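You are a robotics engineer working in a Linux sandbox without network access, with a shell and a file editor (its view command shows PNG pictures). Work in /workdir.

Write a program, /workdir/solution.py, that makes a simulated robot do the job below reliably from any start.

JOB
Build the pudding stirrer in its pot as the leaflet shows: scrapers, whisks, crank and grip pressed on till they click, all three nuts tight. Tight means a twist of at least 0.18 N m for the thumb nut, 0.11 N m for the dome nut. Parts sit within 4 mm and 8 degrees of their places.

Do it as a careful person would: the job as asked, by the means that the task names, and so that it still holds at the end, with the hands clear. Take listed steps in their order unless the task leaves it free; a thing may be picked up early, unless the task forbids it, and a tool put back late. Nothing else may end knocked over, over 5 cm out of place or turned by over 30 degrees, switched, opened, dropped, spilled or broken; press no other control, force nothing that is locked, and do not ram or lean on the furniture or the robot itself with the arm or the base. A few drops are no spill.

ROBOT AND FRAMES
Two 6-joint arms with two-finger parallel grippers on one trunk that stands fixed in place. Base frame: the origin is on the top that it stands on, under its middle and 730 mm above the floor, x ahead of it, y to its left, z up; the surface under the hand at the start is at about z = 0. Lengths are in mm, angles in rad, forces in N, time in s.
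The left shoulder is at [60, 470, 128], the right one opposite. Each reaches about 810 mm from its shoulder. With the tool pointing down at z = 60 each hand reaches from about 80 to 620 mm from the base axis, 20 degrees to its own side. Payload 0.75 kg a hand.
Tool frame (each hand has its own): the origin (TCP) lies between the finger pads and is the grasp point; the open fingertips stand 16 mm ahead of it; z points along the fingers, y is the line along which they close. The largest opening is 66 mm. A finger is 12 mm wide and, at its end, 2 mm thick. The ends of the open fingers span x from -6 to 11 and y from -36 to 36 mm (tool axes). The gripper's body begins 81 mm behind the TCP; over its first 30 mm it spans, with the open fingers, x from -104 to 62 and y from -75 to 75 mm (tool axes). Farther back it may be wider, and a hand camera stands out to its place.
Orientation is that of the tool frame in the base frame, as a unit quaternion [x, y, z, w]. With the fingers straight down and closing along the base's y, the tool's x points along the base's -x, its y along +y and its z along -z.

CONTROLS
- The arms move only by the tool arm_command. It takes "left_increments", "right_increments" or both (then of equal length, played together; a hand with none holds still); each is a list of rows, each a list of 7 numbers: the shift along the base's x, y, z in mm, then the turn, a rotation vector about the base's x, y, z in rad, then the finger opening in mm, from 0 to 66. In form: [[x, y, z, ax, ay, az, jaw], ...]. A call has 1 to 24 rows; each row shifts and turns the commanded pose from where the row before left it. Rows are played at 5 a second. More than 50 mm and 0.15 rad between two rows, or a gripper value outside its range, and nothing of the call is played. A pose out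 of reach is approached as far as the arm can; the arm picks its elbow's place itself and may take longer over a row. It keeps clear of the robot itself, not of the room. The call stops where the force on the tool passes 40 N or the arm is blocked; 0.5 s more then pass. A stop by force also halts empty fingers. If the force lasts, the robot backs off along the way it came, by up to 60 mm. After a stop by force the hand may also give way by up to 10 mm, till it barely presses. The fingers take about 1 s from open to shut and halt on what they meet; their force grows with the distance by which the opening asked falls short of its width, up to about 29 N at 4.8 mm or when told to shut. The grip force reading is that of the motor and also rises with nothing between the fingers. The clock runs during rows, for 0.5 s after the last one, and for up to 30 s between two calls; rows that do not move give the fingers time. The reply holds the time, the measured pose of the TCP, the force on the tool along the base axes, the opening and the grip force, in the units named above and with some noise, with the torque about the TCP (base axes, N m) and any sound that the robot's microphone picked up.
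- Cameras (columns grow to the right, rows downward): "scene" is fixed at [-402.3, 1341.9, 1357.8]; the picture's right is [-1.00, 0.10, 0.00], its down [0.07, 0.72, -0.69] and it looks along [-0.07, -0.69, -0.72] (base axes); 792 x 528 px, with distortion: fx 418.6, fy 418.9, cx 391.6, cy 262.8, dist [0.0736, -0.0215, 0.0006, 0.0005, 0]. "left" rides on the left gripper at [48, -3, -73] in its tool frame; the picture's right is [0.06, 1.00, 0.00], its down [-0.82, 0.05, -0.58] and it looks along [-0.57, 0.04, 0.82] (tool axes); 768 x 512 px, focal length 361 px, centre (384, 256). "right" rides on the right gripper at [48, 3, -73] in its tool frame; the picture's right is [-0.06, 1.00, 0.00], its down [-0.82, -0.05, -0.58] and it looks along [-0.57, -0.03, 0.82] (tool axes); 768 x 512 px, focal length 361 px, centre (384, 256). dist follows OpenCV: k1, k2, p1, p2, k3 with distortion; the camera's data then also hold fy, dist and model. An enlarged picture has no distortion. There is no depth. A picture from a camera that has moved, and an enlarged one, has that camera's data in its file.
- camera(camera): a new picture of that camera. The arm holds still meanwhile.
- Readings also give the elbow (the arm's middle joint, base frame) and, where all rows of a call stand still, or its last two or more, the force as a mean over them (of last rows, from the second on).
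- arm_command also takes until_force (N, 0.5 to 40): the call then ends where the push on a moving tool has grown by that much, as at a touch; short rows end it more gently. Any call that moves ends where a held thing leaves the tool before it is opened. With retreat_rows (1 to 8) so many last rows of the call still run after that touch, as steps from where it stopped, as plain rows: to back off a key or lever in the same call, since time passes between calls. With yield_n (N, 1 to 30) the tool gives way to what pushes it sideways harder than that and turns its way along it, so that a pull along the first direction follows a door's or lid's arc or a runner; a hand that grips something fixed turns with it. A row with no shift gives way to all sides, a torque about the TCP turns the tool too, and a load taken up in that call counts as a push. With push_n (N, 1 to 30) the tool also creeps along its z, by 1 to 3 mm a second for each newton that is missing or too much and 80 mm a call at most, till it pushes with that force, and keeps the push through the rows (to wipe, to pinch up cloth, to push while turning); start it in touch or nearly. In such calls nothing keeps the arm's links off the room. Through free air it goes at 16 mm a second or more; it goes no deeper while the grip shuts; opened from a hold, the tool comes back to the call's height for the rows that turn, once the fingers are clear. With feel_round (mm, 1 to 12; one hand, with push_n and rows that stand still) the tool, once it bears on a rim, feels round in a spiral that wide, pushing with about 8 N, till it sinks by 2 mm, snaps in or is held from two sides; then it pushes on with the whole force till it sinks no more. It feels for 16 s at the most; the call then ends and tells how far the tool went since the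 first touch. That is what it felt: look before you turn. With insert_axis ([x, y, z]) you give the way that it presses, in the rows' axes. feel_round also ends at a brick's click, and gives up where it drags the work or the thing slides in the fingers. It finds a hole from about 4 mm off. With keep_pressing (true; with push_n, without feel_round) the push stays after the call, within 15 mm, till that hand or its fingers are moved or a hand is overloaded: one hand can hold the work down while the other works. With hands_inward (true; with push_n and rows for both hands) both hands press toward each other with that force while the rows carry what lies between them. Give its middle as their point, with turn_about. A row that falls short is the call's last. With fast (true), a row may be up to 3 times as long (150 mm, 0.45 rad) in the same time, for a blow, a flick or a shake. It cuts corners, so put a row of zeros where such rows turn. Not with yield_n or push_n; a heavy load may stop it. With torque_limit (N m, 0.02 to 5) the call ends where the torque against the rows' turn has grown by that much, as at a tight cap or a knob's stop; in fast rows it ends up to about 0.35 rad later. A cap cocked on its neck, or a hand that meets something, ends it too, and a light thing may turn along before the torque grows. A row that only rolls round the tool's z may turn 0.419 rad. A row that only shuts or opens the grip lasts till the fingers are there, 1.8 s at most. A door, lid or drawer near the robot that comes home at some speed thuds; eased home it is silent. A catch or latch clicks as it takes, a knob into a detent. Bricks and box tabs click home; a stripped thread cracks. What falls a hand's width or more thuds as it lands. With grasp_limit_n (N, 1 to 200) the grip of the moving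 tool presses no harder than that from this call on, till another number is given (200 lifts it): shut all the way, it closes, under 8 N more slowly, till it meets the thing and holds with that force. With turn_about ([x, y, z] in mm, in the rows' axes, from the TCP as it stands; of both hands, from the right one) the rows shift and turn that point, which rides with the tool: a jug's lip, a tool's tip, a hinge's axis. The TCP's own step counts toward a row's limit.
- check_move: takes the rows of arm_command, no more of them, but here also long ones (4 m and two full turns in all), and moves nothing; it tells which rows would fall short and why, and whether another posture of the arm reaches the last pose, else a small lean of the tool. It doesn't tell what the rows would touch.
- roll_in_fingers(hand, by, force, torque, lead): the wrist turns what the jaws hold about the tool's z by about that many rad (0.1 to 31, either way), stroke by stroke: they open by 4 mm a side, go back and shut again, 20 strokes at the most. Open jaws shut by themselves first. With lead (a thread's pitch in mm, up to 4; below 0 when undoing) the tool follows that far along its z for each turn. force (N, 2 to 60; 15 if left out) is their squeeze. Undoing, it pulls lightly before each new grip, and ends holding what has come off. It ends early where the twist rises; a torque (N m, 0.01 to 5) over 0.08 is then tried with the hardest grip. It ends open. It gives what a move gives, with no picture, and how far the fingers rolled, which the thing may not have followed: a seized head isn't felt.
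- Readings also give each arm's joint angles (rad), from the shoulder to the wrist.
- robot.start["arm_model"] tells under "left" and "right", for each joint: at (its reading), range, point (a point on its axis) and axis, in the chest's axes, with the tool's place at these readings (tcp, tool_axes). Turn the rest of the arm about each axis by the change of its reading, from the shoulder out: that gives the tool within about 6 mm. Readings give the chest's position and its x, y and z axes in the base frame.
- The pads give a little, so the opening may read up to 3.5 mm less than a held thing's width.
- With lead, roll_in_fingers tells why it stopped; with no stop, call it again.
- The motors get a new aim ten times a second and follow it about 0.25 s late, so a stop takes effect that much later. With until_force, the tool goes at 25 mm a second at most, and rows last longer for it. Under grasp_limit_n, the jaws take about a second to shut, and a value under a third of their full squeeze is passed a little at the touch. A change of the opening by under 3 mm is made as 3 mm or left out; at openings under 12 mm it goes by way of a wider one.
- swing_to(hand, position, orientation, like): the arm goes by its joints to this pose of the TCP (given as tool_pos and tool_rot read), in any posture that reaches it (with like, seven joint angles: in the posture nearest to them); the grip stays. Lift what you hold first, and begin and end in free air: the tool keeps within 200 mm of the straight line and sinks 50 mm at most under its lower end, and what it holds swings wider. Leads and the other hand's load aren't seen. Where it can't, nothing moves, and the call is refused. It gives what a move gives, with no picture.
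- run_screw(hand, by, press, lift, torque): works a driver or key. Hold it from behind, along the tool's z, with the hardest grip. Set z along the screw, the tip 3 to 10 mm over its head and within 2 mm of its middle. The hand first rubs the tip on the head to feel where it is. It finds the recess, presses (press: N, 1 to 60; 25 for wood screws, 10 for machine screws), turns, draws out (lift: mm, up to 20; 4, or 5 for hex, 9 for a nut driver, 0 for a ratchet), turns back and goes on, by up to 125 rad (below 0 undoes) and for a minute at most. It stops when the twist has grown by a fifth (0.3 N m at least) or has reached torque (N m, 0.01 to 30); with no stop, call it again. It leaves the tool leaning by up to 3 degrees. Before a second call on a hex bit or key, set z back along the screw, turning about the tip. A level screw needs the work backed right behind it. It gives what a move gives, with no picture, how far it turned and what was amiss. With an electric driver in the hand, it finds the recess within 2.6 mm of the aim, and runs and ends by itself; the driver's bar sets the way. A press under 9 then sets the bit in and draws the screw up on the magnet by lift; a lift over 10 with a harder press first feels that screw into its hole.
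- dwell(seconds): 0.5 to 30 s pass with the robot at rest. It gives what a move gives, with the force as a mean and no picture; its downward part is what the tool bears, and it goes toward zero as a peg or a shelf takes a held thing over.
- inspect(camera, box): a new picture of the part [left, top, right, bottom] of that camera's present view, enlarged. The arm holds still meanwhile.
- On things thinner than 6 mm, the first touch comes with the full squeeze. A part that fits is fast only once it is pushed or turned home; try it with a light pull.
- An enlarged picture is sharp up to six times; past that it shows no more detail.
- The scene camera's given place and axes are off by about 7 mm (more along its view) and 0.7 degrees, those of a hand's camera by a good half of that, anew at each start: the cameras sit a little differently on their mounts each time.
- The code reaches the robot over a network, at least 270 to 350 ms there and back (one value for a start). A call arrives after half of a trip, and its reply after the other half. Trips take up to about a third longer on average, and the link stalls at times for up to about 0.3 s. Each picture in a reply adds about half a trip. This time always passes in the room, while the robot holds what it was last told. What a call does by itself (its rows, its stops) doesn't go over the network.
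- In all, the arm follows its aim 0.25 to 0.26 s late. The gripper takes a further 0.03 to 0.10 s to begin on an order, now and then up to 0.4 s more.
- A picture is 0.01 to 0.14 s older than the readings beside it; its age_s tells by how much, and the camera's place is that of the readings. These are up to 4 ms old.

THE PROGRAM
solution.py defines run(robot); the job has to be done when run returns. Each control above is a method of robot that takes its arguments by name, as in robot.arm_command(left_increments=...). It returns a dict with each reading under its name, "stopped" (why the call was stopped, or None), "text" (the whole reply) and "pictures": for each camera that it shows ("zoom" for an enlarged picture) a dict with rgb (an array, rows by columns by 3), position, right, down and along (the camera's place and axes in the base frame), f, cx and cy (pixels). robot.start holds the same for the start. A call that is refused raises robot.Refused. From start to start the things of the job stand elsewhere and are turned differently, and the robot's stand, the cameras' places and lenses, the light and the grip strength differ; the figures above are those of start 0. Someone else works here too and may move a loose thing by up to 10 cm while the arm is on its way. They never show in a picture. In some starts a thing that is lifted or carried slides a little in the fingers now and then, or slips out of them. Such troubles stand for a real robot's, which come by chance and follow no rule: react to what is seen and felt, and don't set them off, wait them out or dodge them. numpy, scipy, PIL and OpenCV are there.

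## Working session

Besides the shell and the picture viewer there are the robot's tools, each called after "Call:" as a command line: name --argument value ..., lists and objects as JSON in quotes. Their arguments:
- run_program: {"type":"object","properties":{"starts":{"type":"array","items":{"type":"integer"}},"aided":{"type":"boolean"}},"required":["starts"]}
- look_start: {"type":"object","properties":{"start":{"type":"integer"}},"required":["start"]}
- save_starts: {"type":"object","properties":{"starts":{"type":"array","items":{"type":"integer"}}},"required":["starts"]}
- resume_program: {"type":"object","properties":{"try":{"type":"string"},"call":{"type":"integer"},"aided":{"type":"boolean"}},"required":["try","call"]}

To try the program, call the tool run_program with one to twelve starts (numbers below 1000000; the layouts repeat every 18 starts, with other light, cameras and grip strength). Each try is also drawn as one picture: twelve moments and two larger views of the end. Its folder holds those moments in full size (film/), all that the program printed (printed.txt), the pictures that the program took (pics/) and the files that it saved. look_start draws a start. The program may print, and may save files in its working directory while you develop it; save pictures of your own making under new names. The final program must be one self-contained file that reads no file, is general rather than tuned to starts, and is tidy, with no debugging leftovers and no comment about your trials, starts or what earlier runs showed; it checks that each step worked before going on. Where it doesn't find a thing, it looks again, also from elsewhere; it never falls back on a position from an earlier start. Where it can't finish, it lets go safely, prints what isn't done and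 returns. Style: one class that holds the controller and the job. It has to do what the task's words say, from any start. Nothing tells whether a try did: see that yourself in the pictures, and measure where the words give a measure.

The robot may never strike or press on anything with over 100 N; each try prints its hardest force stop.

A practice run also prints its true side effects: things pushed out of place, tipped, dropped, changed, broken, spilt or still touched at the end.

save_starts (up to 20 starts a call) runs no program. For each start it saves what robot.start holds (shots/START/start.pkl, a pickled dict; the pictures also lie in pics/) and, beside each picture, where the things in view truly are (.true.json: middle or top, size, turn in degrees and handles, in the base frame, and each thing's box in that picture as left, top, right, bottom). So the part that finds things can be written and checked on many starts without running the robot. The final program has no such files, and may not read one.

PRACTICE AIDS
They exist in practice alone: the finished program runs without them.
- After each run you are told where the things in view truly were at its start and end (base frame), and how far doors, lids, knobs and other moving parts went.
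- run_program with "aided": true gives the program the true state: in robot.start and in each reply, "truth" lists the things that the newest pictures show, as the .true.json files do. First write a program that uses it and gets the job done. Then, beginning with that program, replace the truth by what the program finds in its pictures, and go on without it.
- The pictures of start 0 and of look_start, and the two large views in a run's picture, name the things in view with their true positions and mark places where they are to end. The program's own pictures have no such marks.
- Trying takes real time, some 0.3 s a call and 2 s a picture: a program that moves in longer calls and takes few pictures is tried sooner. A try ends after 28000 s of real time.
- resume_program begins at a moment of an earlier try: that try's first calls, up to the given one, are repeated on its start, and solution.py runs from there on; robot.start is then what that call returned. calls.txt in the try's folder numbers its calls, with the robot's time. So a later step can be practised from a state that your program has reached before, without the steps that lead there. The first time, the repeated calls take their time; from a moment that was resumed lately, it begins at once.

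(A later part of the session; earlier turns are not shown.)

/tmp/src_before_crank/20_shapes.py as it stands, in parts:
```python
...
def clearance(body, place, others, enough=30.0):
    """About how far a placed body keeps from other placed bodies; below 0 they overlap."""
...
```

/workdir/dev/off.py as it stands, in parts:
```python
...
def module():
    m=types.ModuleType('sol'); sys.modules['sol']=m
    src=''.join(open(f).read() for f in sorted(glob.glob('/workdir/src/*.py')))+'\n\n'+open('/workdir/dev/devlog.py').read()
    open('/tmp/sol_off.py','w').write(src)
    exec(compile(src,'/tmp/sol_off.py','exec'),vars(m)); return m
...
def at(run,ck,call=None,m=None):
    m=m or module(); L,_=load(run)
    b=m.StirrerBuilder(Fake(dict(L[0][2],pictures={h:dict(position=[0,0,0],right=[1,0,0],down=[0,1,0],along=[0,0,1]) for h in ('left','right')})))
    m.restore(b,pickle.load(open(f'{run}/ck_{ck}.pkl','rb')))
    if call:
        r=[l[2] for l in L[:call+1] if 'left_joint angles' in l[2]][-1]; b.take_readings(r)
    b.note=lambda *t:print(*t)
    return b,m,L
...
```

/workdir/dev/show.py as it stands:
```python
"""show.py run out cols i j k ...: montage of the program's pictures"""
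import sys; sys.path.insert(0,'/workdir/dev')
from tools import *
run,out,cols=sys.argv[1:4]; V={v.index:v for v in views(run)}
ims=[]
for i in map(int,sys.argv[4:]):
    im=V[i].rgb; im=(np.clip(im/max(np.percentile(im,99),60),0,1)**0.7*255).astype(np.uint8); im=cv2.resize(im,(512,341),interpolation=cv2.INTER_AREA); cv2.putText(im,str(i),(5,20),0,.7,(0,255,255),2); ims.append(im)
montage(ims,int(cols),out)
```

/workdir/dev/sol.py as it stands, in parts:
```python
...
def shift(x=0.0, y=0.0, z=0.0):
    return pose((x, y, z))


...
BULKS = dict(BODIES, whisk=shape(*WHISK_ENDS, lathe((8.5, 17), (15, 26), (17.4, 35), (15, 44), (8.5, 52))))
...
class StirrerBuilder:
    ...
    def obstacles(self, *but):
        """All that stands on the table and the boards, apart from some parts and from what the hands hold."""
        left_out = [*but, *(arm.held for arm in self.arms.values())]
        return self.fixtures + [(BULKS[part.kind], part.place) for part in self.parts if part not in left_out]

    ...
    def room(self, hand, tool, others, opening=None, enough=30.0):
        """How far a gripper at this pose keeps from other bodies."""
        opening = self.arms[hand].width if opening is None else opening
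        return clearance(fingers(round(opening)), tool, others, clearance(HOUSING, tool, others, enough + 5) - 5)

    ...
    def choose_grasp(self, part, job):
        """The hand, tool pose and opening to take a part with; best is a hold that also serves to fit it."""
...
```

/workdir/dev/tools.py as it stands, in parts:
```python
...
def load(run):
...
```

View /workdir/runs/053_start1022/film.png

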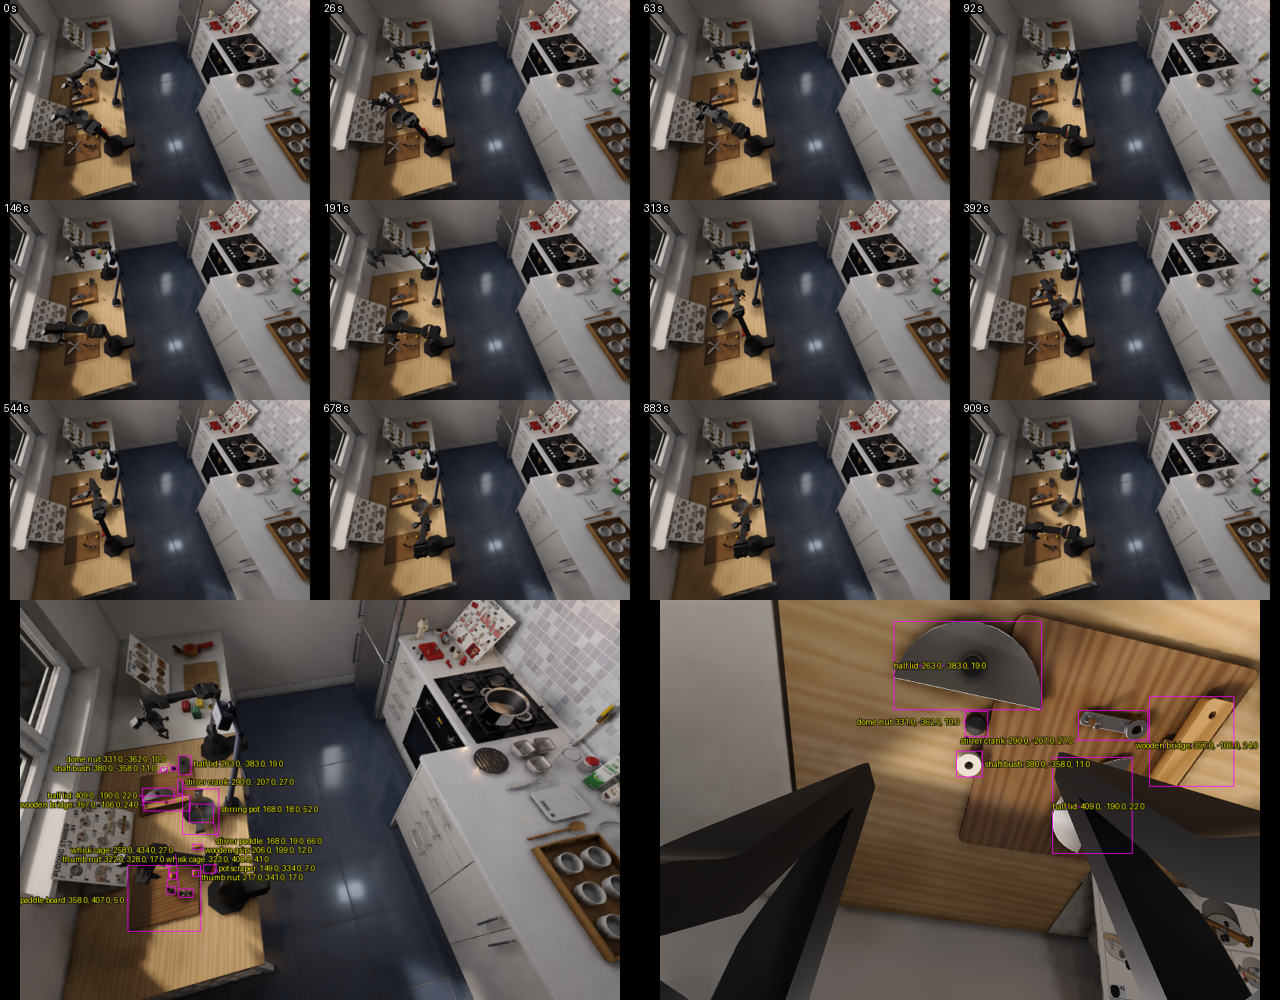

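```bash
cd /workdir; sed -n 145,272p src/50_controller.py; cat src/55_travel.py; sed -n 100,183p src/00_geometry.py
```

```text
        """Run a joint path. Each joint's command leads by its friction band, so that it follows at once."""
        arm = self.arms[hand]
        lead, run, arm.parked = arm.lead, np.zeros(6), False
        last, command, rows = arm.joints, read_tool(arm, arm.joints + lead), []
        aims = []
        for joints in path:
            run = np.where(run * (joints - last) >= 0, run, 0) + joints - last
            lead = np.where(np.abs(run) > 0.0012, np.sign(run) * FRICTION_BAND, lead)
            aims.append(joints + lead)
            last = joints
        if relax:
            lead = lead * PITCH_JOINTS
            aims.append(last + lead)
        for aim in (read_tool(arm, joints) for joints in aims):
            row = np.r_[aim[:3, 3] - command[:3, 3], rotation_between(command, aim)]
            pieces = int(max(norm(row[:3]) / 49.5, norm(row[3:]) / 0.148)) + 1
            rows += [row / pieces] * pieces
            command = aim
        if self.order(hand, rows + [np.zeros(6)] * rest, **options):
            slack = np.clip(lead + last - arm.joints, -FRICTION_BAND, FRICTION_BAND)
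            arm.lead = np.where(np.abs(run) > 0.006, lead, slack)

    def move(self, hand, *goals, step=45.0, rest=0, **options):
        """Move along straight lines through tool poses."""
        path = []
        for goal in goals:
            path += self.straight_path(hand, goal, step, path[-1] if path else None)
        self.play(hand, path, rest, **options)

    def settle(self, hand, goal, point=(0, 0, 0), across=0.35, height=1.0, tries=6):
        """Bring a point on the tool to its place; tells how far sideways it is left off.

        Every try comes down along the same short stroke, so friction does the same each time.
        Where the hand comes to bear on something, it aims a little higher.
        """
        arm, highest = self.arms[hand], goal[2, 3] + 5.5
        for attempt in range(tries):
            end = self.posture(hand, goal)
            self.play(hand, [end - share * STROKE for share in (1, 1, 0.6, 0.25, 0)], relax=True)
            tool = self.tool(hand)
            gap, twist = apply(goal, point) - apply(tool, point), rotation_between(tool, goal)
            if norm(gap[:2]) < across and abs(gap[2]) < height and norm(twist) < 0.015 and arm.force[2] < 10:
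                break
            bears = arm.force[2] > (7 if gap[2] < -0.5 else 10)
            arm.lead = arm.lead + (1 if bears else attempt / (attempt + 1)) * (end - arm.joints)
            goal = shift(z=1.5 - min(gap[2], 0)) @ goal if bears else goal
            if goal[2, 3] > highest:
                raise Trouble(f"something is in the way of the {hand} hand")
        return norm(gap[:2])

    def slacken(self, hand):
        """Take the lead off the joints, so that the hand does not creep on when it is shaken."""
        arm = self.arms[hand]
        self.order(hand, [-jacobian(arm.side, arm.joints) @ arm.lead])
        arm.lead = np.zeros(6)

    def set_jaw(self, hand, opening):
        self.arms[hand].jaw = min(opening, OPEN)
        self.order(hand, [np.zeros(6)])

    # ------------------------------------------------------------ calibration

    def looking_at(self, hand, target, eye, roll=0.0, row=170):
        """The tool pose that puts the camera at eye and shows target in a row of the picture."""
        mount = self.arms[hand].mount
        sight = unit(mount[:3, :3] @ (0, (row - 256) / 361, 1))
        along = unit(np.subtract(target, eye))
        yaw = heading(along)
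        lean = np.arccos(-along[2]) - np.arctan2(-sight[0], sight[2])
        rotation = (turn(roll * along) @ tool_pose((0, 0, 0), yaw, lean))[:3, :3]
        return pose(eye - rotation @ mount[:3, 3], rotation)

    def find_leaflet(self):
        """The leaflet's plane, from two pictures taken side by side."""
        for hand, aim in (("left", 0.0), ("right", 0.0), ("left", 250.0), ("right", -250.0)):
            side, views = self.arms[hand].side, []
            for y in (170 * side, 90 * side):
                self.move(hand, self.looking_at(hand, (620, aim, 130), np.array([270, y, 310]), row=130), rest=1)
                views.append(self.photograph(hand))
            plane = locate_print(*views)
            if plane is not None and 0.2 < -plane[2, 2] < 0.9:
                return hand, plane
            self.park(hand)
        raise Trouble("the leaflet is not to be seen")

    def calibration_poses(self, hand, plane):
        """Reachable poses high over the table that see the leaflet with very different joint angles."""
        arm, random, found = self.arms[hand], self.random, []
        while len(found) < 150:
            eye = random.uniform((150, -60, 230), (430, 380, 420)) * (1, arm.side, 1)
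            tool = self.looking_at(hand, plane[:3, 3], eye, random.uniform(-1.5, 1.5), random.uniform(90, 400))
            joints = joints_for(arm, tool)
            if (joints is not None and tool[2, 3] > 210 and tool[0, 3] < 450 and -tool[2, 2] > 0.35
                    and unit(plane[:3, 3] - eye) @ plane[:3, 2] > 0.65 and 0.5 < joints[4] < 2.0):
                found.append((joints, tool))
        chosen = [0]
        spread = np.array([joints for joints, _ in found])
        spread /= spread.std(0)
        while len(chosen) < 12:
            chosen.append(np.argmax(norm(spread[:, None] - spread[chosen]).min(1)))
        return [tool for _, tool in sorted((found[k] for k in chosen), key=lambda item: item[0][5])]

    def calibrate(self):
        """Measure the errors of the joints' readings and of the cameras' mounts."""
        self.park("right")
        for _ in range(3):
            first, plane = self.find_leaflet()
            views = []
            for hand in (first, OTHER[first]):
                for tool in self.calibration_poses(hand, plane):
                    self.move(hand, tool, rest=2)
                    views.append(self.photograph(hand))
                self.park(hand)
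                arm = self.arms[hand]
                arm.bias, arm.given_mount = fit_mount(arm, [view for view in views if view.hand == hand])
            features = [print_features(view, plane) for view in views]
            pairs = {(i, j): match_print(features[i], features[j])
                     for i, j in combinations(range(len(views)), 2) if j - i in (1, 2, 4, 7, 11, 16)}
            pairs = {key: pair for key, pair in pairs.items() if len(pair[0])}
            if len(pairs) >= 40:
                errors, misfit = fit_arms(self.arms, views, pairs, plane)
                self.note(f"calibrated on {len(pairs)} pairs of pictures to {misfit:.2f} px")
                if misfit < 1.0:
                    for hand, arm in self.arms.items():
                        vars(arm).update(vars(adjusted(arm, errors[hand])))
                    return plane
        raise Trouble("the arms could not be calibrated on the leaflet")

    # ------------------------------------------------------------ keeping clear

    @property
    def supports(self):
        """What loose parts can lie on: the table, the boards and, once both lids are on, the pot."""
        covered = sum(part.kind == "lid" and part.done for part in self.parts) == 2
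        return self.grounds + [(top, self.the("pot").place) for top in POT_TOPS if covered]

    def obstacles(self, *but):
        """All that stands on the table and the boards, apart from some parts and from what the hands hold."""
        left_out = [*but, *(arm.held for arm in self.arms.values())]
        return self.fixtures + [(BULKS[part.kind], part.place) for part in self.parts if part not in left_out]

    def arm_bulk(self, hand, joints=None, opening=None):
        """A hand's fingers, housing, forearm and load as placed bodies."""
        arm = self.arms[hand]
        tool, lines = chain(arm.side, (arm.joints if joints is None else joints) + arm.offset)
        elbow, along = lines[2, 0], unit(lines[4, 0] - lines[2, 0])
        forearm = pose(elbow, np.c_[np.cross(lines[2, 1], along), lines[2, 1], along])
        bulk = [(fingers(round(opening or arm.width)), tool), (HOUSING, tool), (ARM_LINK, forearm)]
        bulk += [(BULKS[arm.held.kind], tool @ arm.hold)] if arm.held else []
        return [(body, arm.base @ place) for body, place in bulk]

    def room(self, hand, tool, others, opening=None, enough=30.0):
        """How far a gripper at this pose keeps from other bodies."""
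        opening = self.arms[hand].width if opening is None else opening
        return clearance(fingers(round(opening)), tool, others, clearance(HOUSING, tool, others, enough + 5) - 5)

    def arm_room(self, hand, joints, others, enough, opening=None):
        """How far an arm and its load keep from other bodies."""
        for body, place in self.arm_bulk(hand, joints, opening):
            enough = clearance(body, place, others, enough)
        return enough

    def is_free(self, hand, joints, others, margin):
        return self.arm_room(hand, joints, others, margin) >= margin

    def way_out(self, hand, joints, others, opening=None):
        """A short straight way from a cramped posture into free air: its joint angles, the room at its end,
        and whether it is safe."""
        arm = self.arms[hand]
        tool, room = true_tool(arm, joints), self.arm_room(hand, joints, others, FREE_AIR, opening)
        slanted = [unit(level(yaw) + rise * Z) for rise in (1.5, 0.3) for yaw in YAWS[::3]]
        best = (-np.inf, [joints], room)
        for direction in (Z, -tool[:3, 2], None, *slanted):
            path, rooms = [joints], [room]
            while rooms[-1] < FREE_AIR and len(path) < 20:
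                step = (joints - 0.018 * len(path) * SHOULDER if direction is None
                        else joints_for(arm, pose(8 * len(path) * direction) @ tool))
                if step is None or np.abs(step - path[-1]).max() > 0.15:
                    break
                path.append(step)
                rooms.append(self.arm_room(hand, step, others, FREE_AIR, opening))
            merit = min(min(rooms) - min(room, 12) + 1.5, 0) - 0.5 * (FREE_AIR - rooms[-1])
            best = max(best, (merit, path, rooms), key=lambda way: way[0])
            if merit == 0:
                break
        _, path, rooms = best
        safe = min(rooms) > np.clip(room - 1.5, 0, 5.5) and rooms[-1] > 8
        return SimpleNamespace(path=path, room=rooms[-1], safe=safe)

    def travel(self, hand, goal, rest=0, alone=True):
        """Swing to a pose, by straight ways where it is cramped, with the shoulder lifted as far as obstacles ask."""
        arm = self.arms[hand]
        others = self.supports + self.obstacles() + self.arm_bulk(OTHER[hand])
        opening, last_resort = max(arm.width, arm.jaw), not alone or self.arms[OTHER[hand]].parked
        leaving = self.way_out(hand, arm.joints, others, opening)
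        coming = self.way_out(hand, self.posture(hand, goal), others, None if arm.held else arm.jaw)
        start, end = leaving.path[-1], coming.path[-1]
        for margin, lift in product((20.0, 13.0, 7.0) if last_resort else (20.0,), (0.0, 0.12, 0.25, 0.4, 0.6)):
            stops = [start, start - lift * SHOULDER, end - lift * SHOULDER, end] if lift else [start, end]
            path = np.vstack([np.linspace(a, b, int(np.abs((b - a) / JOINT_STEP).max() * 20 / margin) + 2)[1:]
                              for a, b in zip(stops, stops[1:])])
            needs = np.min([way.room - 2 + 5 * np.abs((path - way.path[-1]) / JOINT_STEP).max(1)
                            for way in (leaving, coming)], axis=0).clip(max=margin)
            if coming.safe and all(self.arm_room(hand, joints, others, need, None if arm.held else arm.jaw) >= need
                                   for joints, need in zip(path, needs)):
                return self.play(hand, [*leaving.path[:0:-2][::-1], *path, *coming.path[:-1:2][::-1]], rest)
        if last_resort:
            raise Trouble(f"the {hand} hand finds no free way to {np.round(goal[:3, 3])}")
        self.park(OTHER[hand])
        return self.travel(hand, goal, rest)

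    def park(self, hand):
        arm = self.arms[hand]
        if not arm.parked:
            self.travel(hand, tool_pose((270, 400 * arm.side, 270), -0.3 * arm.side), alone=False)
            arm.parked = True

    # ------------------------------------------------------------ looking

    def close_up(self, hand, body, place, margin=8.0):
        """An enlarged picture of a placed body from where the hand is; None if it is out of view."""
        camera = SimpleNamespace(pose=self.tool(hand) @ self.arms[hand].mount, f=FOCAL, centre=PICTURE / 2)
        corners = apply(place, body.corners)
        pixels = project(camera, corners)
        margin *= FOCAL / norm(corners - camera.pose[:3, 3]).min()
        low, high = np.maximum(pixels.min(0) - margin, 0), np.minimum(pixels.max(0) + margin, PICTURE)
        if (high - low).min() < 10:
            return None
        size = PICTURE * np.clip(np.ceil(((high - low) / PICTURE).max() * 128), 22, 128) / 128
        corner = np.clip(np.round((low + high - size) / 2), 0, PICTURE - size)
        return self.photograph(hand, None if size[0] > 700 else (*corner, *(corner + size)))

    def viewpoints(self, hand, target, distance, slopes, screens):
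        """Three free poses that see a point past some screening bodies, from well spread directions."""
        arm, found, chosen = self.arms[hand], [], []
        for yaw, slope in product(np.arange(20) * np.pi / 10, np.radians(slopes)):
            sight = np.cos(slope) * level(yaw) - np.sin(slope) * Z
            for eye in (target - distance * sight, target - 1.3 * distance * sight):
                tool = self.looking_at(hand, target, eye, row=115)
                joints = joints_for(arm, tool)
                if easy(joints) and tool[0, 3] > 90 and tool[2, 3] > 95:
                    found.append(SimpleNamespace(tool=tool, joints=joints, sight=sight, eye=eye))
                    break
        others = self.obstacles() + self.arm_bulk(OTHER[hand])
        screens = [(body, inverse(place)) for body, place in screens]
        screens = [(body, back) for body, back in screens if depth_inside(body, apply(back, [target])) < -12]
        while found and len(chosen) < 3:
            last = chosen[-1].joints if chosen else arm.joints
            best = max(found, key=lambda each: min([norm(each.sight - other.sight) for other in chosen] + [0.95])
                       - 0.004 * np.abs((each.joints - last) / JOINT_STEP).max())
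            found = [each for each in found if each is not best]
            if self.is_free(hand, best.joints, others, 28.0) and not any(
                    hidden_by(body, apply(back, [target]), apply(back, best.eye))[0] for body, back in screens):
                chosen.append(best)
        return [each.tool for each in chosen]

    def look_at(self, body, place, margin, slopes, screens):
        """Enlarged pictures of a placed body from several sides, by the nearest free hand."""
        target, views = apply(place, body.middle), []
        hand = min(HANDS, key=lambda each: (bool(self.arms[each].held), self.distance(each, target)))
        self.park(OTHER[hand])
        for tool in self.viewpoints(hand, target, max(215.0, 2.3 * body.radius), slopes, screens):
            self.travel(hand, tool, rest=2)
            views.append(self.close_up(hand, body, place, margin))
        return [view for view in views if view]


# ---------------------------------------------------------------- arms

HANDS = ("left", "right")
OTHER = {"left": "right", "right": "left"}
ELBOW_SET, UPPER_ARM, FOREARM, HAND_LENGTH = 59.55, 300.0, 300.0, 199.8
JOINT_LOW = np.array([-2.9, -1.7, 0.45, -2.8, 0.25, -2.93])
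JOINT_HIGH = np.array([2.9, 1.14, 2.75, 2.8, 2.1, 2.93])
FRICTION_BAND = np.array([2.5, 12.0, 6.0, 2.5, 3.0, 2.5]) / 1000
WRIST_FRICTION = 0.09
JOINT_STIFFNESS = np.array([250, 480, 420, 100, 100, 20]) * 1000.0
PITCH_JOINTS = np.array([0, 1, 1, 0, 1, 0])
STROKE = np.array([8, 14, 18, -14, -24, 14]) / 1000
JOINT_STEP = np.array([0.08, 0.07, 0.09, 0.14, 0.14, 0.14])
SHOULDER = np.eye(6)[1]
OPEN, FREE_AIR = 66.0, 22.0
PICTURE, FOCAL = np.array([768, 512]), 361.4


def chain(side, joints):
    """The tool's pose from the shoulder, and each joint's point and axis."""
    links = ((0, 0, 0), (0, 0, 0), (ELBOW_SET, 0, UPPER_ARM), (0, 0, FOREARM), (0, 0, 0), (0, 0, 0))
    axes = (-side * Z, Y, Y, -side * Z, Y, -side * Z)
    frame, lines = np.eye(4), []
    for link, axis, angle in zip(links, axes, joints):
        frame = frame @ nudge((*link, *axis * angle))
        lines.append((frame[:3, 3], frame[:3, :3] @ axis))
    return frame @ shift(z=HAND_LENGTH), np.array(lines)


def jacobian(side, joints, point=None):
    """How a point that rides on the tool shifts, and how the tool turns, with each joint."""
    tool, lines = chain(side, joints)
    point = tool[:3, 3] if point is None else apply(tool, point)
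    return np.vstack([np.cross(lines[:, 1], point - lines[:, 0]).T, lines[:, 1].T])


def solve_chain(side, tool):
    """The elbow-up joint angles for a tool pose from the shoulder; None beyond reach."""
    wrist = tool[:3, 3] - HAND_LENGTH * tool[:3, 2]
    reach, upper, bend = norm(wrist), np.hypot(ELBOW_SET, UPPER_ARM), np.arctan2(ELBOW_SET, UPPER_ARM)
    cosine = (reach ** 2 - upper ** 2 - FOREARM ** 2) / (2 * upper * FOREARM)
    if abs(cosine) > 1:
        return None
    elbow = np.arccos(cosine)
    shoulder = (np.arctan2(norm(wrist[:2]), wrist[2]) - bend
                - np.arctan2(FOREARM * np.sin(elbow), upper + FOREARM * cosine))
    waist = heading(wrist)
    rest = (turn(waist * Z) @ turn((shoulder + elbow + bend) * Y))[:3, :3].T @ tool[:3, :3]
    return np.array([-side * waist, shoulder, elbow + bend, -side * heading(rest[:, 2]),
                     np.arccos(np.clip(rest[2, 2], -1, 1)), -side * np.arctan2(rest[2, 1], -rest[2, 0])])


def true_tool(arm, joints):
    """Where the tool really is when the motors read these angles."""
    return arm.base @ chain(arm.side, joints + arm.offset)[0]


def read_tool(arm, joints):
    """Where the robot takes the tool to be when the motors read these angles."""
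    return arm.shoulder @ chain(arm.side, joints)[0]


def joints_for(arm, tool):
    """The motor angles that really put the tool at a pose; None outside the joints' ranges."""
    joints = solve_chain(arm.side, inverse(arm.base) @ tool)
    if joints is None:
        return None
    both = np.array([joints, joints - arm.offset])
    return both[1] if (both > JOINT_LOW).all() and (both < JOINT_HIGH).all() else None


def easy(joints):
    """Whether there is a posture, and it is neither at full stretch nor bent or wound up at the wrist."""
    return joints is not None and joints[2] > 0.6 and joints[4] < 2.05 and abs(joints[5]) < 2.2


def strain(joints):
    """How awkward a posture is: it grows near full stretch and near the joints' limits."""
    near = np.minimum(joints - JOINT_LOW, JOINT_HIGH - joints)
    return (np.maximum(1 - near / (0.5, 0.3, 0.55, 0.6, 0.15, 0.7), 0) ** 2).sum() * 3 + 0.05 * abs(joints[5])
```

```bash
cd /workdir; cat dev/trace.py; python3 dev/trace.py runs/053_start1022 s2 0 209 256 left | cut -c1-230
```

```text
"""trace.py run ck n0 first last hand: tool poses of calls"""
import sys; sys.path.insert(0,'/workdir/dev')
from off import *
run,ck,n0,a,c,h=sys.argv[1:7]; n0,a,c=int(n0),int(a),int(c)
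b,m,L=at(run,ck)
for i in range(a,c+1):
    n,kw,r,_=L[i-n0]
    if 'left_joint angles' not in r: print(i,n); continue
    b.take_readings(r); T=b.tool(h); rows=np.array(kw.get(h+'_increments',[[0]*7]))
    print(i,len(rows),rows[:,:6].sum(0),rows[-1,6],'| tcp',T[:3,3],'ax',T[:3,2],'j6 %.2f'%b.arms[h].joints[5],'w',b.arms[h].width,'F',b.arms[h].force,'T',r[h+'_ft_torque'],(r['stopped'] or '')[:40])
209 check_move
210 14 [-53.81 -33.19 -67.38   0.05  -0.33  -0.68] 66.0 | tcp [131.61 326.11  66.38] ax [ 0.01 -0.02 -1.  ] j6 -2.06 w 65.6 F [-0.1  0.1  2.9] T [0.24, 0.07, 0.0] 
211 inspect
212 3 [ -3.08  -0.88 -33.47   0.01   0.01   0.01] 66.0 | tcp [131.79 325.78  63.07] ax [ 0.01 -0.02 -1.  ] j6 -2.06 w 65.6 F [ 0.1 -1.3  4. ] T [0.22, 0.11, 0.01] 
213 6 [ -3.43  -0.54 -42.09   0.01   0.01   0.01] 66.0 | tcp [131.46 326.18  62.03] ax [ 0.01 -0.02 -1.  ] j6 -2.06 w 65.6 F [-0.7 -0.4  2.9] T [0.2, 0.11, 0.03] 
214 6 [ -3.13  -1.   -41.06   0.01   0.01   0.01] 66.0 | tcp [131.45 326.27  61.95] ax [ 0.01 -0.02 -1.  ] j6 -2.06 w 65.6 F [-0.1  0.4  2.2] T [0.21, 0.05, 0.03] 
215 6 [ -2.1    0.57 -20.11   0.     0.     0.  ] 66.0 | tcp [131.57 325.99  61.55] ax [ 0.01 -0.02 -1.  ] j6 -2.05 w 65.6 F [ 1.1 -1.4  3.8] T [0.23, 0.1, 0.0] 
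216 6 [ -1.54   0.7  -13.18   0.     0.     0.  ] 66.0 | tcp [131.43 324.79  59.8 ] ax [ 0.01 -0.02 -1.  ] j6 -2.05 w 65.6 F [ 1.1 -0.6  3. ] T [0.19, 0.11, 0.02] 
217 6 [-1.11  0.83 -9.41  0.    0.    0.  ] 66.0 | tcp [130.63 321.01  55.56] ax [-0.01 -0.03 -1.  ] j6 -2.06 w 65.6 F [-0.3 -1.   3.4] T [0.2, 0.03, -0.02] 
218 6 [-0.69  1.26 -6.67  0.   -0.   -0.  ] 66.0 | tcp [131.25 319.9   53.6 ] ax [-0.01 -0.03 -1.  ] j6 -2.06 w 65.6 F [0.7 0.4 3.7] T [0.23, 0.05, -0.02] 
219 24 [104.65  24.09 186.06  -0.02   0.01   1.81] 66.0 | tcp [231.41 343.41 235.6 ] ax [ 0.02  0.01 -1.  ] j6 -0.70 w 65.6 F [-3.3  1.8 -3.7] T [-0.2, -0.14, -0.01] 
220 12 [40.76 53.06 59.51  0.   -0.01  1.08] 66.0 | tcp [274.25 393.24 294.94] ax [-0.01  0.04 -1.  ] j6 0.09 w 65.6 F [-4.6  1.8 -5.6] T [-0.11, -0.22, -0.02] 
221 20 [ -78.   -337.7   -99.97   -0.48   -0.04   -1.89] 66.0 | tcp [201.61  65.02 195.58] ax [-0.24 -0.29 -0.93] j6 -1.16 w 65.6 F [-3.4  7.3 -2.6] T [0.2, 0.05, -0.12] 
222 inspect
223 24 [-57.94 -58.5   13.87   0.54  -0.19   2.77] 66.0 | tcp [144.32   4.55 206.13] ax [ 0.12  0.14 -0.98] j6 2.05 w 65.6 F [-1.2 12.2 -4.8] T [-0.25, 0.04, -0.03] 
224 2 [0. 0. 0. 0. 0. 0.] 66.0 | tcp [144.31   4.56 206.29] ax [ 0.12  0.14 -0.98] j6 2.05 w 65.6 F [-0.9 11.9 -4.9] T [-0.21, 0.05, -0.07] 
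225 inspect
226 14 [-8.19 63.61  1.13 -0.14 -0.25 -1.57] 66.0 | tcp [136.75  65.42 203.  ] ax [ 0.19 -0.29 -0.94] j6 0.59 w 65.6 F [ 0.  -8.8  2.3] T [0.22, -0.01, 0.09] 
227 inspect
228 11 [ 17.2  269.17 -66.15   0.43   0.12  -0.59] 66.0 | tcp [149.15 333.47 148.78] ax [-0.01  0.01 -1.  ] j6 -0.57 w 65.6 F [ 3.  -4.2  1.7] T [-0.09, -0.11, -0.03] 
229 inspect
230 21 [-43.73 -13.46 -16.71  -0.2   -0.52   1.81] 66.0 | tcp [105.78 323.21 129.81] ax [ 0.3   0.12 -0.94] j6 2.06 w 65.6 F [ 0.4 -2.4  1.4] T [-0.17, 0.05, -0.06] 
231 inspect
232 11 [42.36 15.58 16.29 -0.25  0.28  0.63] 66.0 | tcp [144.12 338.35 142.56] ax [-0.   -0.03 -1.  ] j6 1.94 w 65.6 F [-2.4  0.2 -2.2] T [0.21, 0.05, -0.03] 
233 inspect
234 check_move
235 check_move
236 check_move
237 check_move
238 check_move
239 check_move
240 check_move
241 check_move
242 check_move
243 check_move
244 check_move
245 check_move
246 check_move
247 check_move
248 check_move
249 24 [ 27.42  -4.92 -56.77  -0.31   0.43  -2.96] 44.00000000000011 | tcp [172.28 331.99  90.75] ax [-0.33  0.05 -0.94] j6 -1.40 w 43.8 F [-3.   2.7  0.4] T [0.19, 0.18, -0.07] 
250 12 [  6.     4.86 -31.88  -0.41   0.19  -1.03] 44.00000000000011 | tcp [182.77 333.17  61.93] ax [-0.44  0.03 -0.9 ] j6 -2.66 w 43.8 F [1.2 0.1 3.2] T [0.11, 0.18, -0.07] 
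251 inspect
252 3 [-15.56  -0.05 -28.05  -0.02  -0.01  -0.01] 44.00000000000011 | tcp [168.06 333.32  33.26] ax [-0.43  0.01 -0.9 ] j6 -2.69 w 43.8 F [ 2.7 -1.7  3. ] T [0.12, 0.2, -0.04] 
253 6 [ -4.4    0.92 -10.54   0.    -0.     0.  ] 44.00000000000011 | tcp [167.52 329.51  29.24] ax [-0.42 -0.01 -0.91] j6 -2.71 w 43.2 F [ 5.1  2.  32.9] T [-0.78, 0.28, 0.04] 
254 24 [107.9   43.61 215.49   0.48  -0.37   2.3 ] 44.00000000000011 | tcp [267.13 377.4  229.36] ax [-0.09  0.   -1.  ] j6 -0.42 w 43.8 F [ 0.4 -0.2 -4.2] T [-0.08, -0.19, -0.03] 
255 7 [ 2.9  21.97 40.7   0.03 -0.08  0.53] 44.00000000000011 | tcp [271.84 398.57 270.34] ax [-0.02  0.02 -1.  ] j6 0.05 w 43.8 F [ 0.4 -1.  -4.2] T [-0.14, -0.22, -0.04] 
256 22 [ -72.12 -344.7   -80.68   -0.46   -0.06   -1.89] 44.00000000000011 | tcp [201.06  61.14 189.97] ax [-0.23 -0.28 -0.93] j6 -1.16 w 43.8 F [-3.9  7.1 -1.9] T [0.25, 0.0, -0.1] 
```

```bash
cd /workdir; python3 dev/show.py runs/053_start1022 pics/m1.png 3 76 77 78 79 86 93; python3 - <<'E'
import sys; sys.path.insert(0,'/workdir/dev')
from tools import *
L,_=load('runs/053_start1022')
for i in (206,207,208,209,235,237,270,271):
    print(i,np.round(L[i][1]['left_increments'],2).tolist(),L[i][2]['text'][:700]);print()
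E
grep "SURVEY" runs/053_start1022/out.txt; grep "choose_grasp scraper\|TROUBLE" runs/053_start1022/out.txt | cut -c1-120
```

```text
206 [[-14.99, -20.52, -33.36, 0.93, 0.19, 2.31, 66.0], [0.0, 0.0, -80.0, 0.0, 0.0, 0.0, 66.0]] every row is in reach

207 [[-46.23, -22.55, -29.0, 0.37, 0.04, 2.44, 66.0], [0.0, 0.0, -80.0, 0.0, 0.0, 0.0, 66.0]] every row is in reach

208 [[-46.58, -32.65, -28.9, 0.37, 0.04, 2.44, 66.0], [0.0, 0.0, -80.0, 0.0, 0.0, 0.0, 66.0]] every row is in reach

209 [[-55.4, -32.42, -28.89, 0.02, -0.34, -0.68, 66.0], [0.0, 0.0, -80.0, 0.0, 0.0, 0.0, 66.0]] every row is in reach

235 [[-10.47, -0.02, -45.73, 0.07, -0.01, -0.99, 66.0], [0.0, 0.0, -80.0, 0.0, 0.0, 0.0, 66.0]] left hand would fall short: row 2 (row 2: the arm would meet the robot's body; short by 54.0 mm and 0.0 rad; no clear posture reaches the last pose from here; it does with the tool turned by [0.384, 0.349, 0.0] rad about the base axes)

237 [[-7.91, 1.73, -47.13, -0.01, 0.18, -0.99, 66.0], [0.0, 0.0, -80.0, 0.0, 0.0, 0.0, 66.0]] left hand would fall short: row 2 (row 2: the arm would meet the robot's body; short by 49.0 mm and 0.0 rad; no clear posture reaches the last pose from here; it does with the tool turned by [0.192, 0.175, -0.035] rad about the base axes)

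270 [[-11.93, 0.36, -44.65, 0.05, -0.01, -0.99, 66.0], [0.0, 0.0, -80.0, 0.0, 0.0, 0.0, 66.0]] left hand would fall short: row 2 (row 2: the arm would meet the robot's body; short by 36.0 mm and 0.0 rad; no clear posture reaches the last pose from here; it does with the tool turned by [0.192, 0.175, 0.0] rad about the base axes)

271 [[-12.27, -9.74, -44.67, 0.05, -0.01, -0.99, 66.0], [0.0, 0.0, -80.0, 0.0, 0.0, 0.0, 66.0]] every row is in reach

[97 256s] SURVEY 345s 1 [('pot', 362, 116, 52, 0, 2), ('paddle', 425, 387, 74, 0, 2), ('bridge', 356, -106, 26, 3, 0), ('lid', 410, -189, 25, 0, 1), ('lid', 264, -383, 19, 6, 1), ('crank', 291, -207, 29, 1, 1), ('scraper', 155, 287, 5, 89, 1), ('scraper', 148, 334, 7, 90, 47), ('thumb nut', 320, 329, 17, 0, 2), ('thumb nut', 215, 341, 17, 2, 2), ('bush', 382, -359, 12, 5, 2), ('dome nut', 332, -362, 11, 1, 1), ('whisk', 254, 427, 28, 89, 1), ('whisk', 321, 409, 43, 0, 2), ('grip', 146, -97, 12, 85, 1)]
[209 503s]   choose_grasp scraper . -> (left,T[129.6 324.7 20.7],66.00) lean 1 
[218 522s] TROUBLE the left hand stops short ['install', 'put_on', 'fetch', 'pick', 'close_in']
[248 563s]   choose_grasp scraper . -> (left,T[163.4 333.5 22.6],44.00) lean 26 
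[253 586s] TROUBLE something is in the way of the left hand ['install', 'put_on', 'fetch', 'pick', 'close_in', 'settle']
[271 626s]   choose_grasp scraper . -> (left,T[138.5 324.2 20.7],66.00) lean 0 
[280 646s] TROUBLE the left hand stops short ['install', 'put_on', 'fetch', 'pick', 'close_in']
[312 682s]   choose_grasp scraper . -> (left,T[172. 343.3 18.7],64.00) lean 26 
[316 700s] TROUBLE something is in the way of the left hand ['install', 'put_on', 'fetch', 'pick', 'close_in', 'settle']
[338 736s]   choose_grasp scraper . -> (left,T[171.5 333.3 18.8],44.00) lean 26 
[342 750s] TROUBLE something is in the way of the left hand ['install', 'put_on', 'fetch', 'pick', 'close_in', 'settle']
[363 786s]   choose_grasp scraper . -> (left,T[141.1 324.  20.7],66.00) lean 11 
[367 800s] TROUBLE something is in the way of the left hand ['install', 'put_on', 'fetch', 'pick', 'close_in', 'settle']
[395 835s]   choose_grasp scraper . -> (left,T[144.5 324.1 18.9],66.00) lean 26 
[399 852s] TROUBLE stopped in row 6 (left hand): the force on the tool passed its limit at 44 N (the readings are from a
[428 887s]   choose_grasp scraper . -> (left,T[171.3 333.4 18.7],44.00) lean 26 
[432 905s] TROUBLE something is in the way of the left hand ['install', 'put_on', 'fetch', 'pick', 'close_in', 'settle']
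```

View /workdir/pics/m1.png

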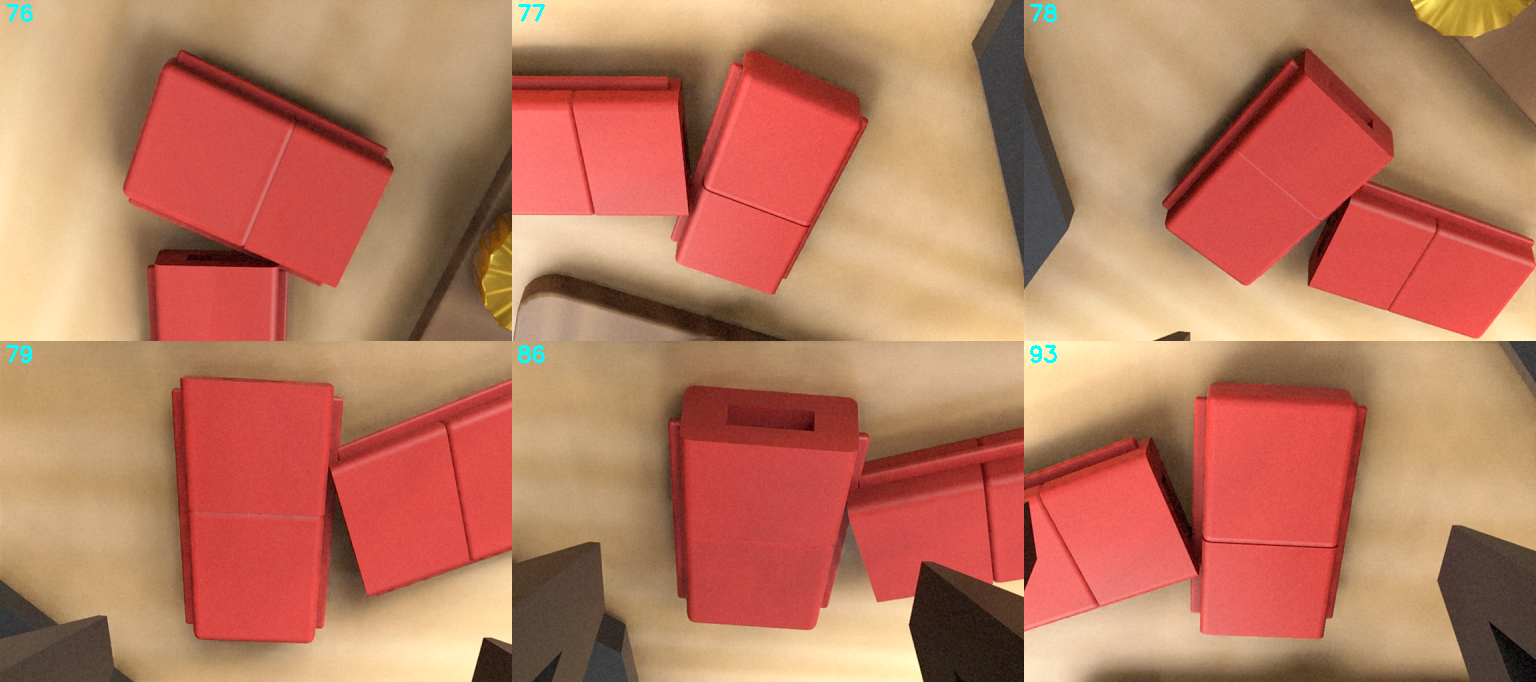

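```bash
cd /workdir; grep -n "choose_grasp" src/*.py; grep -n -A14 "^def clearance" src/20_shapes.py; cat > /tmp/g1.py <<'E'
import sys,time; sys.path.insert(0,'/workdir/dev')
from off import *
import glob
m=module()
for run in sys.argv[1:]:
    if not os.path.exists(run+'/ck_s2.pkl'): continue
    b,_,L=at(run,'s2',m=m); out=[]
    for p in b.parts:
        if p.kind in('pot','paddle','bridge'): continue
        near=[(round(m.clearance(m.BULKS[p.kind],p.place,[(m.BULKS[q.kind],q.place)],30)),q.kind) for q in b.parts if q is not p]
        if min(near)[0]>=25: continue
        try:
            hand,tool,op=b.choose_grasp(p,None); r=min(b.room(hand,tool@m.shift(z=-f),b.obstacles(p),op,8) for f in (0,20,45))
        except m.Trouble: r=-99
        if r<7.9: out.append('%s room %.1f %s'%(p.kind,r,min(near)))
    print(run[5:],out,flush=True)
E
(python3 /tmp/g1.py runs/053_start* runs/051_start* > /tmp/g1a.txt &  python3 /tmp/g1.py runs/050_start* runs/048_start* > /tmp/g1b.txt; wait); cat /tmp/g1a.txt /tmp/g1b.txt
```

```text
src/65_handling.py:67:    def choose_grasp(self, part, job):
src/65_handling.py:130:        hand, tool, opening = self.choose_grasp(part, job)
98:def clearance(body, place, others, enough=30.0):
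99-    """About how far a placed body keeps from other placed bodies; below 0 they overlap."""
100-    least = enough
101-    for other, there in others:
102-        for first, second, into in ((body, other, inverse(there) @ place), (other, body, inverse(place) @ there)):
103-            points = apply(into, first.hull)
104-            points = points[((points > second.low - least - 1) & (points < second.high + least + 1)).all(1)]
105-            if len(points):
106-                least = min(least, -depth_inside(second, points).max())
107-    return least
108-
109-
053_start1021 []
053_start1022 ["scraper room 0.5 (-1, 'scraper')", "scraper room -0.7 (-1, 'scraper')", "dome nut room 4.9 (21, 'bush')"]
053_start1023 ["scraper room 0.3 (4, 'whisk')"]
053_start1024 ["scraper room 7.7 (0, 'scraper')", "scraper room -0.6 (0, 'scraper')"]
053_start1025 []
053_start1026 []
053_start1027 []
053_start1028 []
053_start1029 ["crank room 6.8 (23, 'dome nut')", "scraper room 6.4 (7, 'thumb nut')"]
051_start1009 []
051_start1014 ["grip room 1.8 (23, 'bush')"]
051_start1015 ["scraper room 2.1 (18, 'scraper')"]
051_start1016 []
051_start1017 ["crank room 0.1 (13, 'grip')"]
051_start1018 ["scraper room 2.3 (6, 'whisk')"]
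051_start1019 []
051_start1020 []
050_start1006 ["scraper room -0.7 (0, 'scraper')"]
050_start1007 []
050_start1008 []
050_start1009 []
050_start1010 []
050_start1011 ["crank room 6.4 (23, 'dome nut')", "scraper room 5.4 (7, 'thumb nut')", "dome nut room 7.6 (19, 'bridge')"]
050_start1012 ["scraper room 0.8 (17, 'whisk')"]
050_start1013 ["dome nut room 5.5 (1, 'grip')", "grip room 6.0 (1, 'dome nut')"]
048_start1000 ["scraper room 2.6 (7, 'whisk')"]
048_start1001 []
048_start1002 []
048_start1003 []
048_start1004 ["scraper room 0.6 (-1, 'scraper')", "scraper room -2.0 (-1, 'scraper')", "dome nut room 4.7 (21, 'bush')"]
048_start1005 ["scraper room 0.7 (6, 'whisk')"]
048_start202 ["scraper room 7.5 (18, 'whisk')"]
048_start207 ["crank room 0.3 (13, 'grip')", "scraper room 1.2 (8, 'whisk')"]
```

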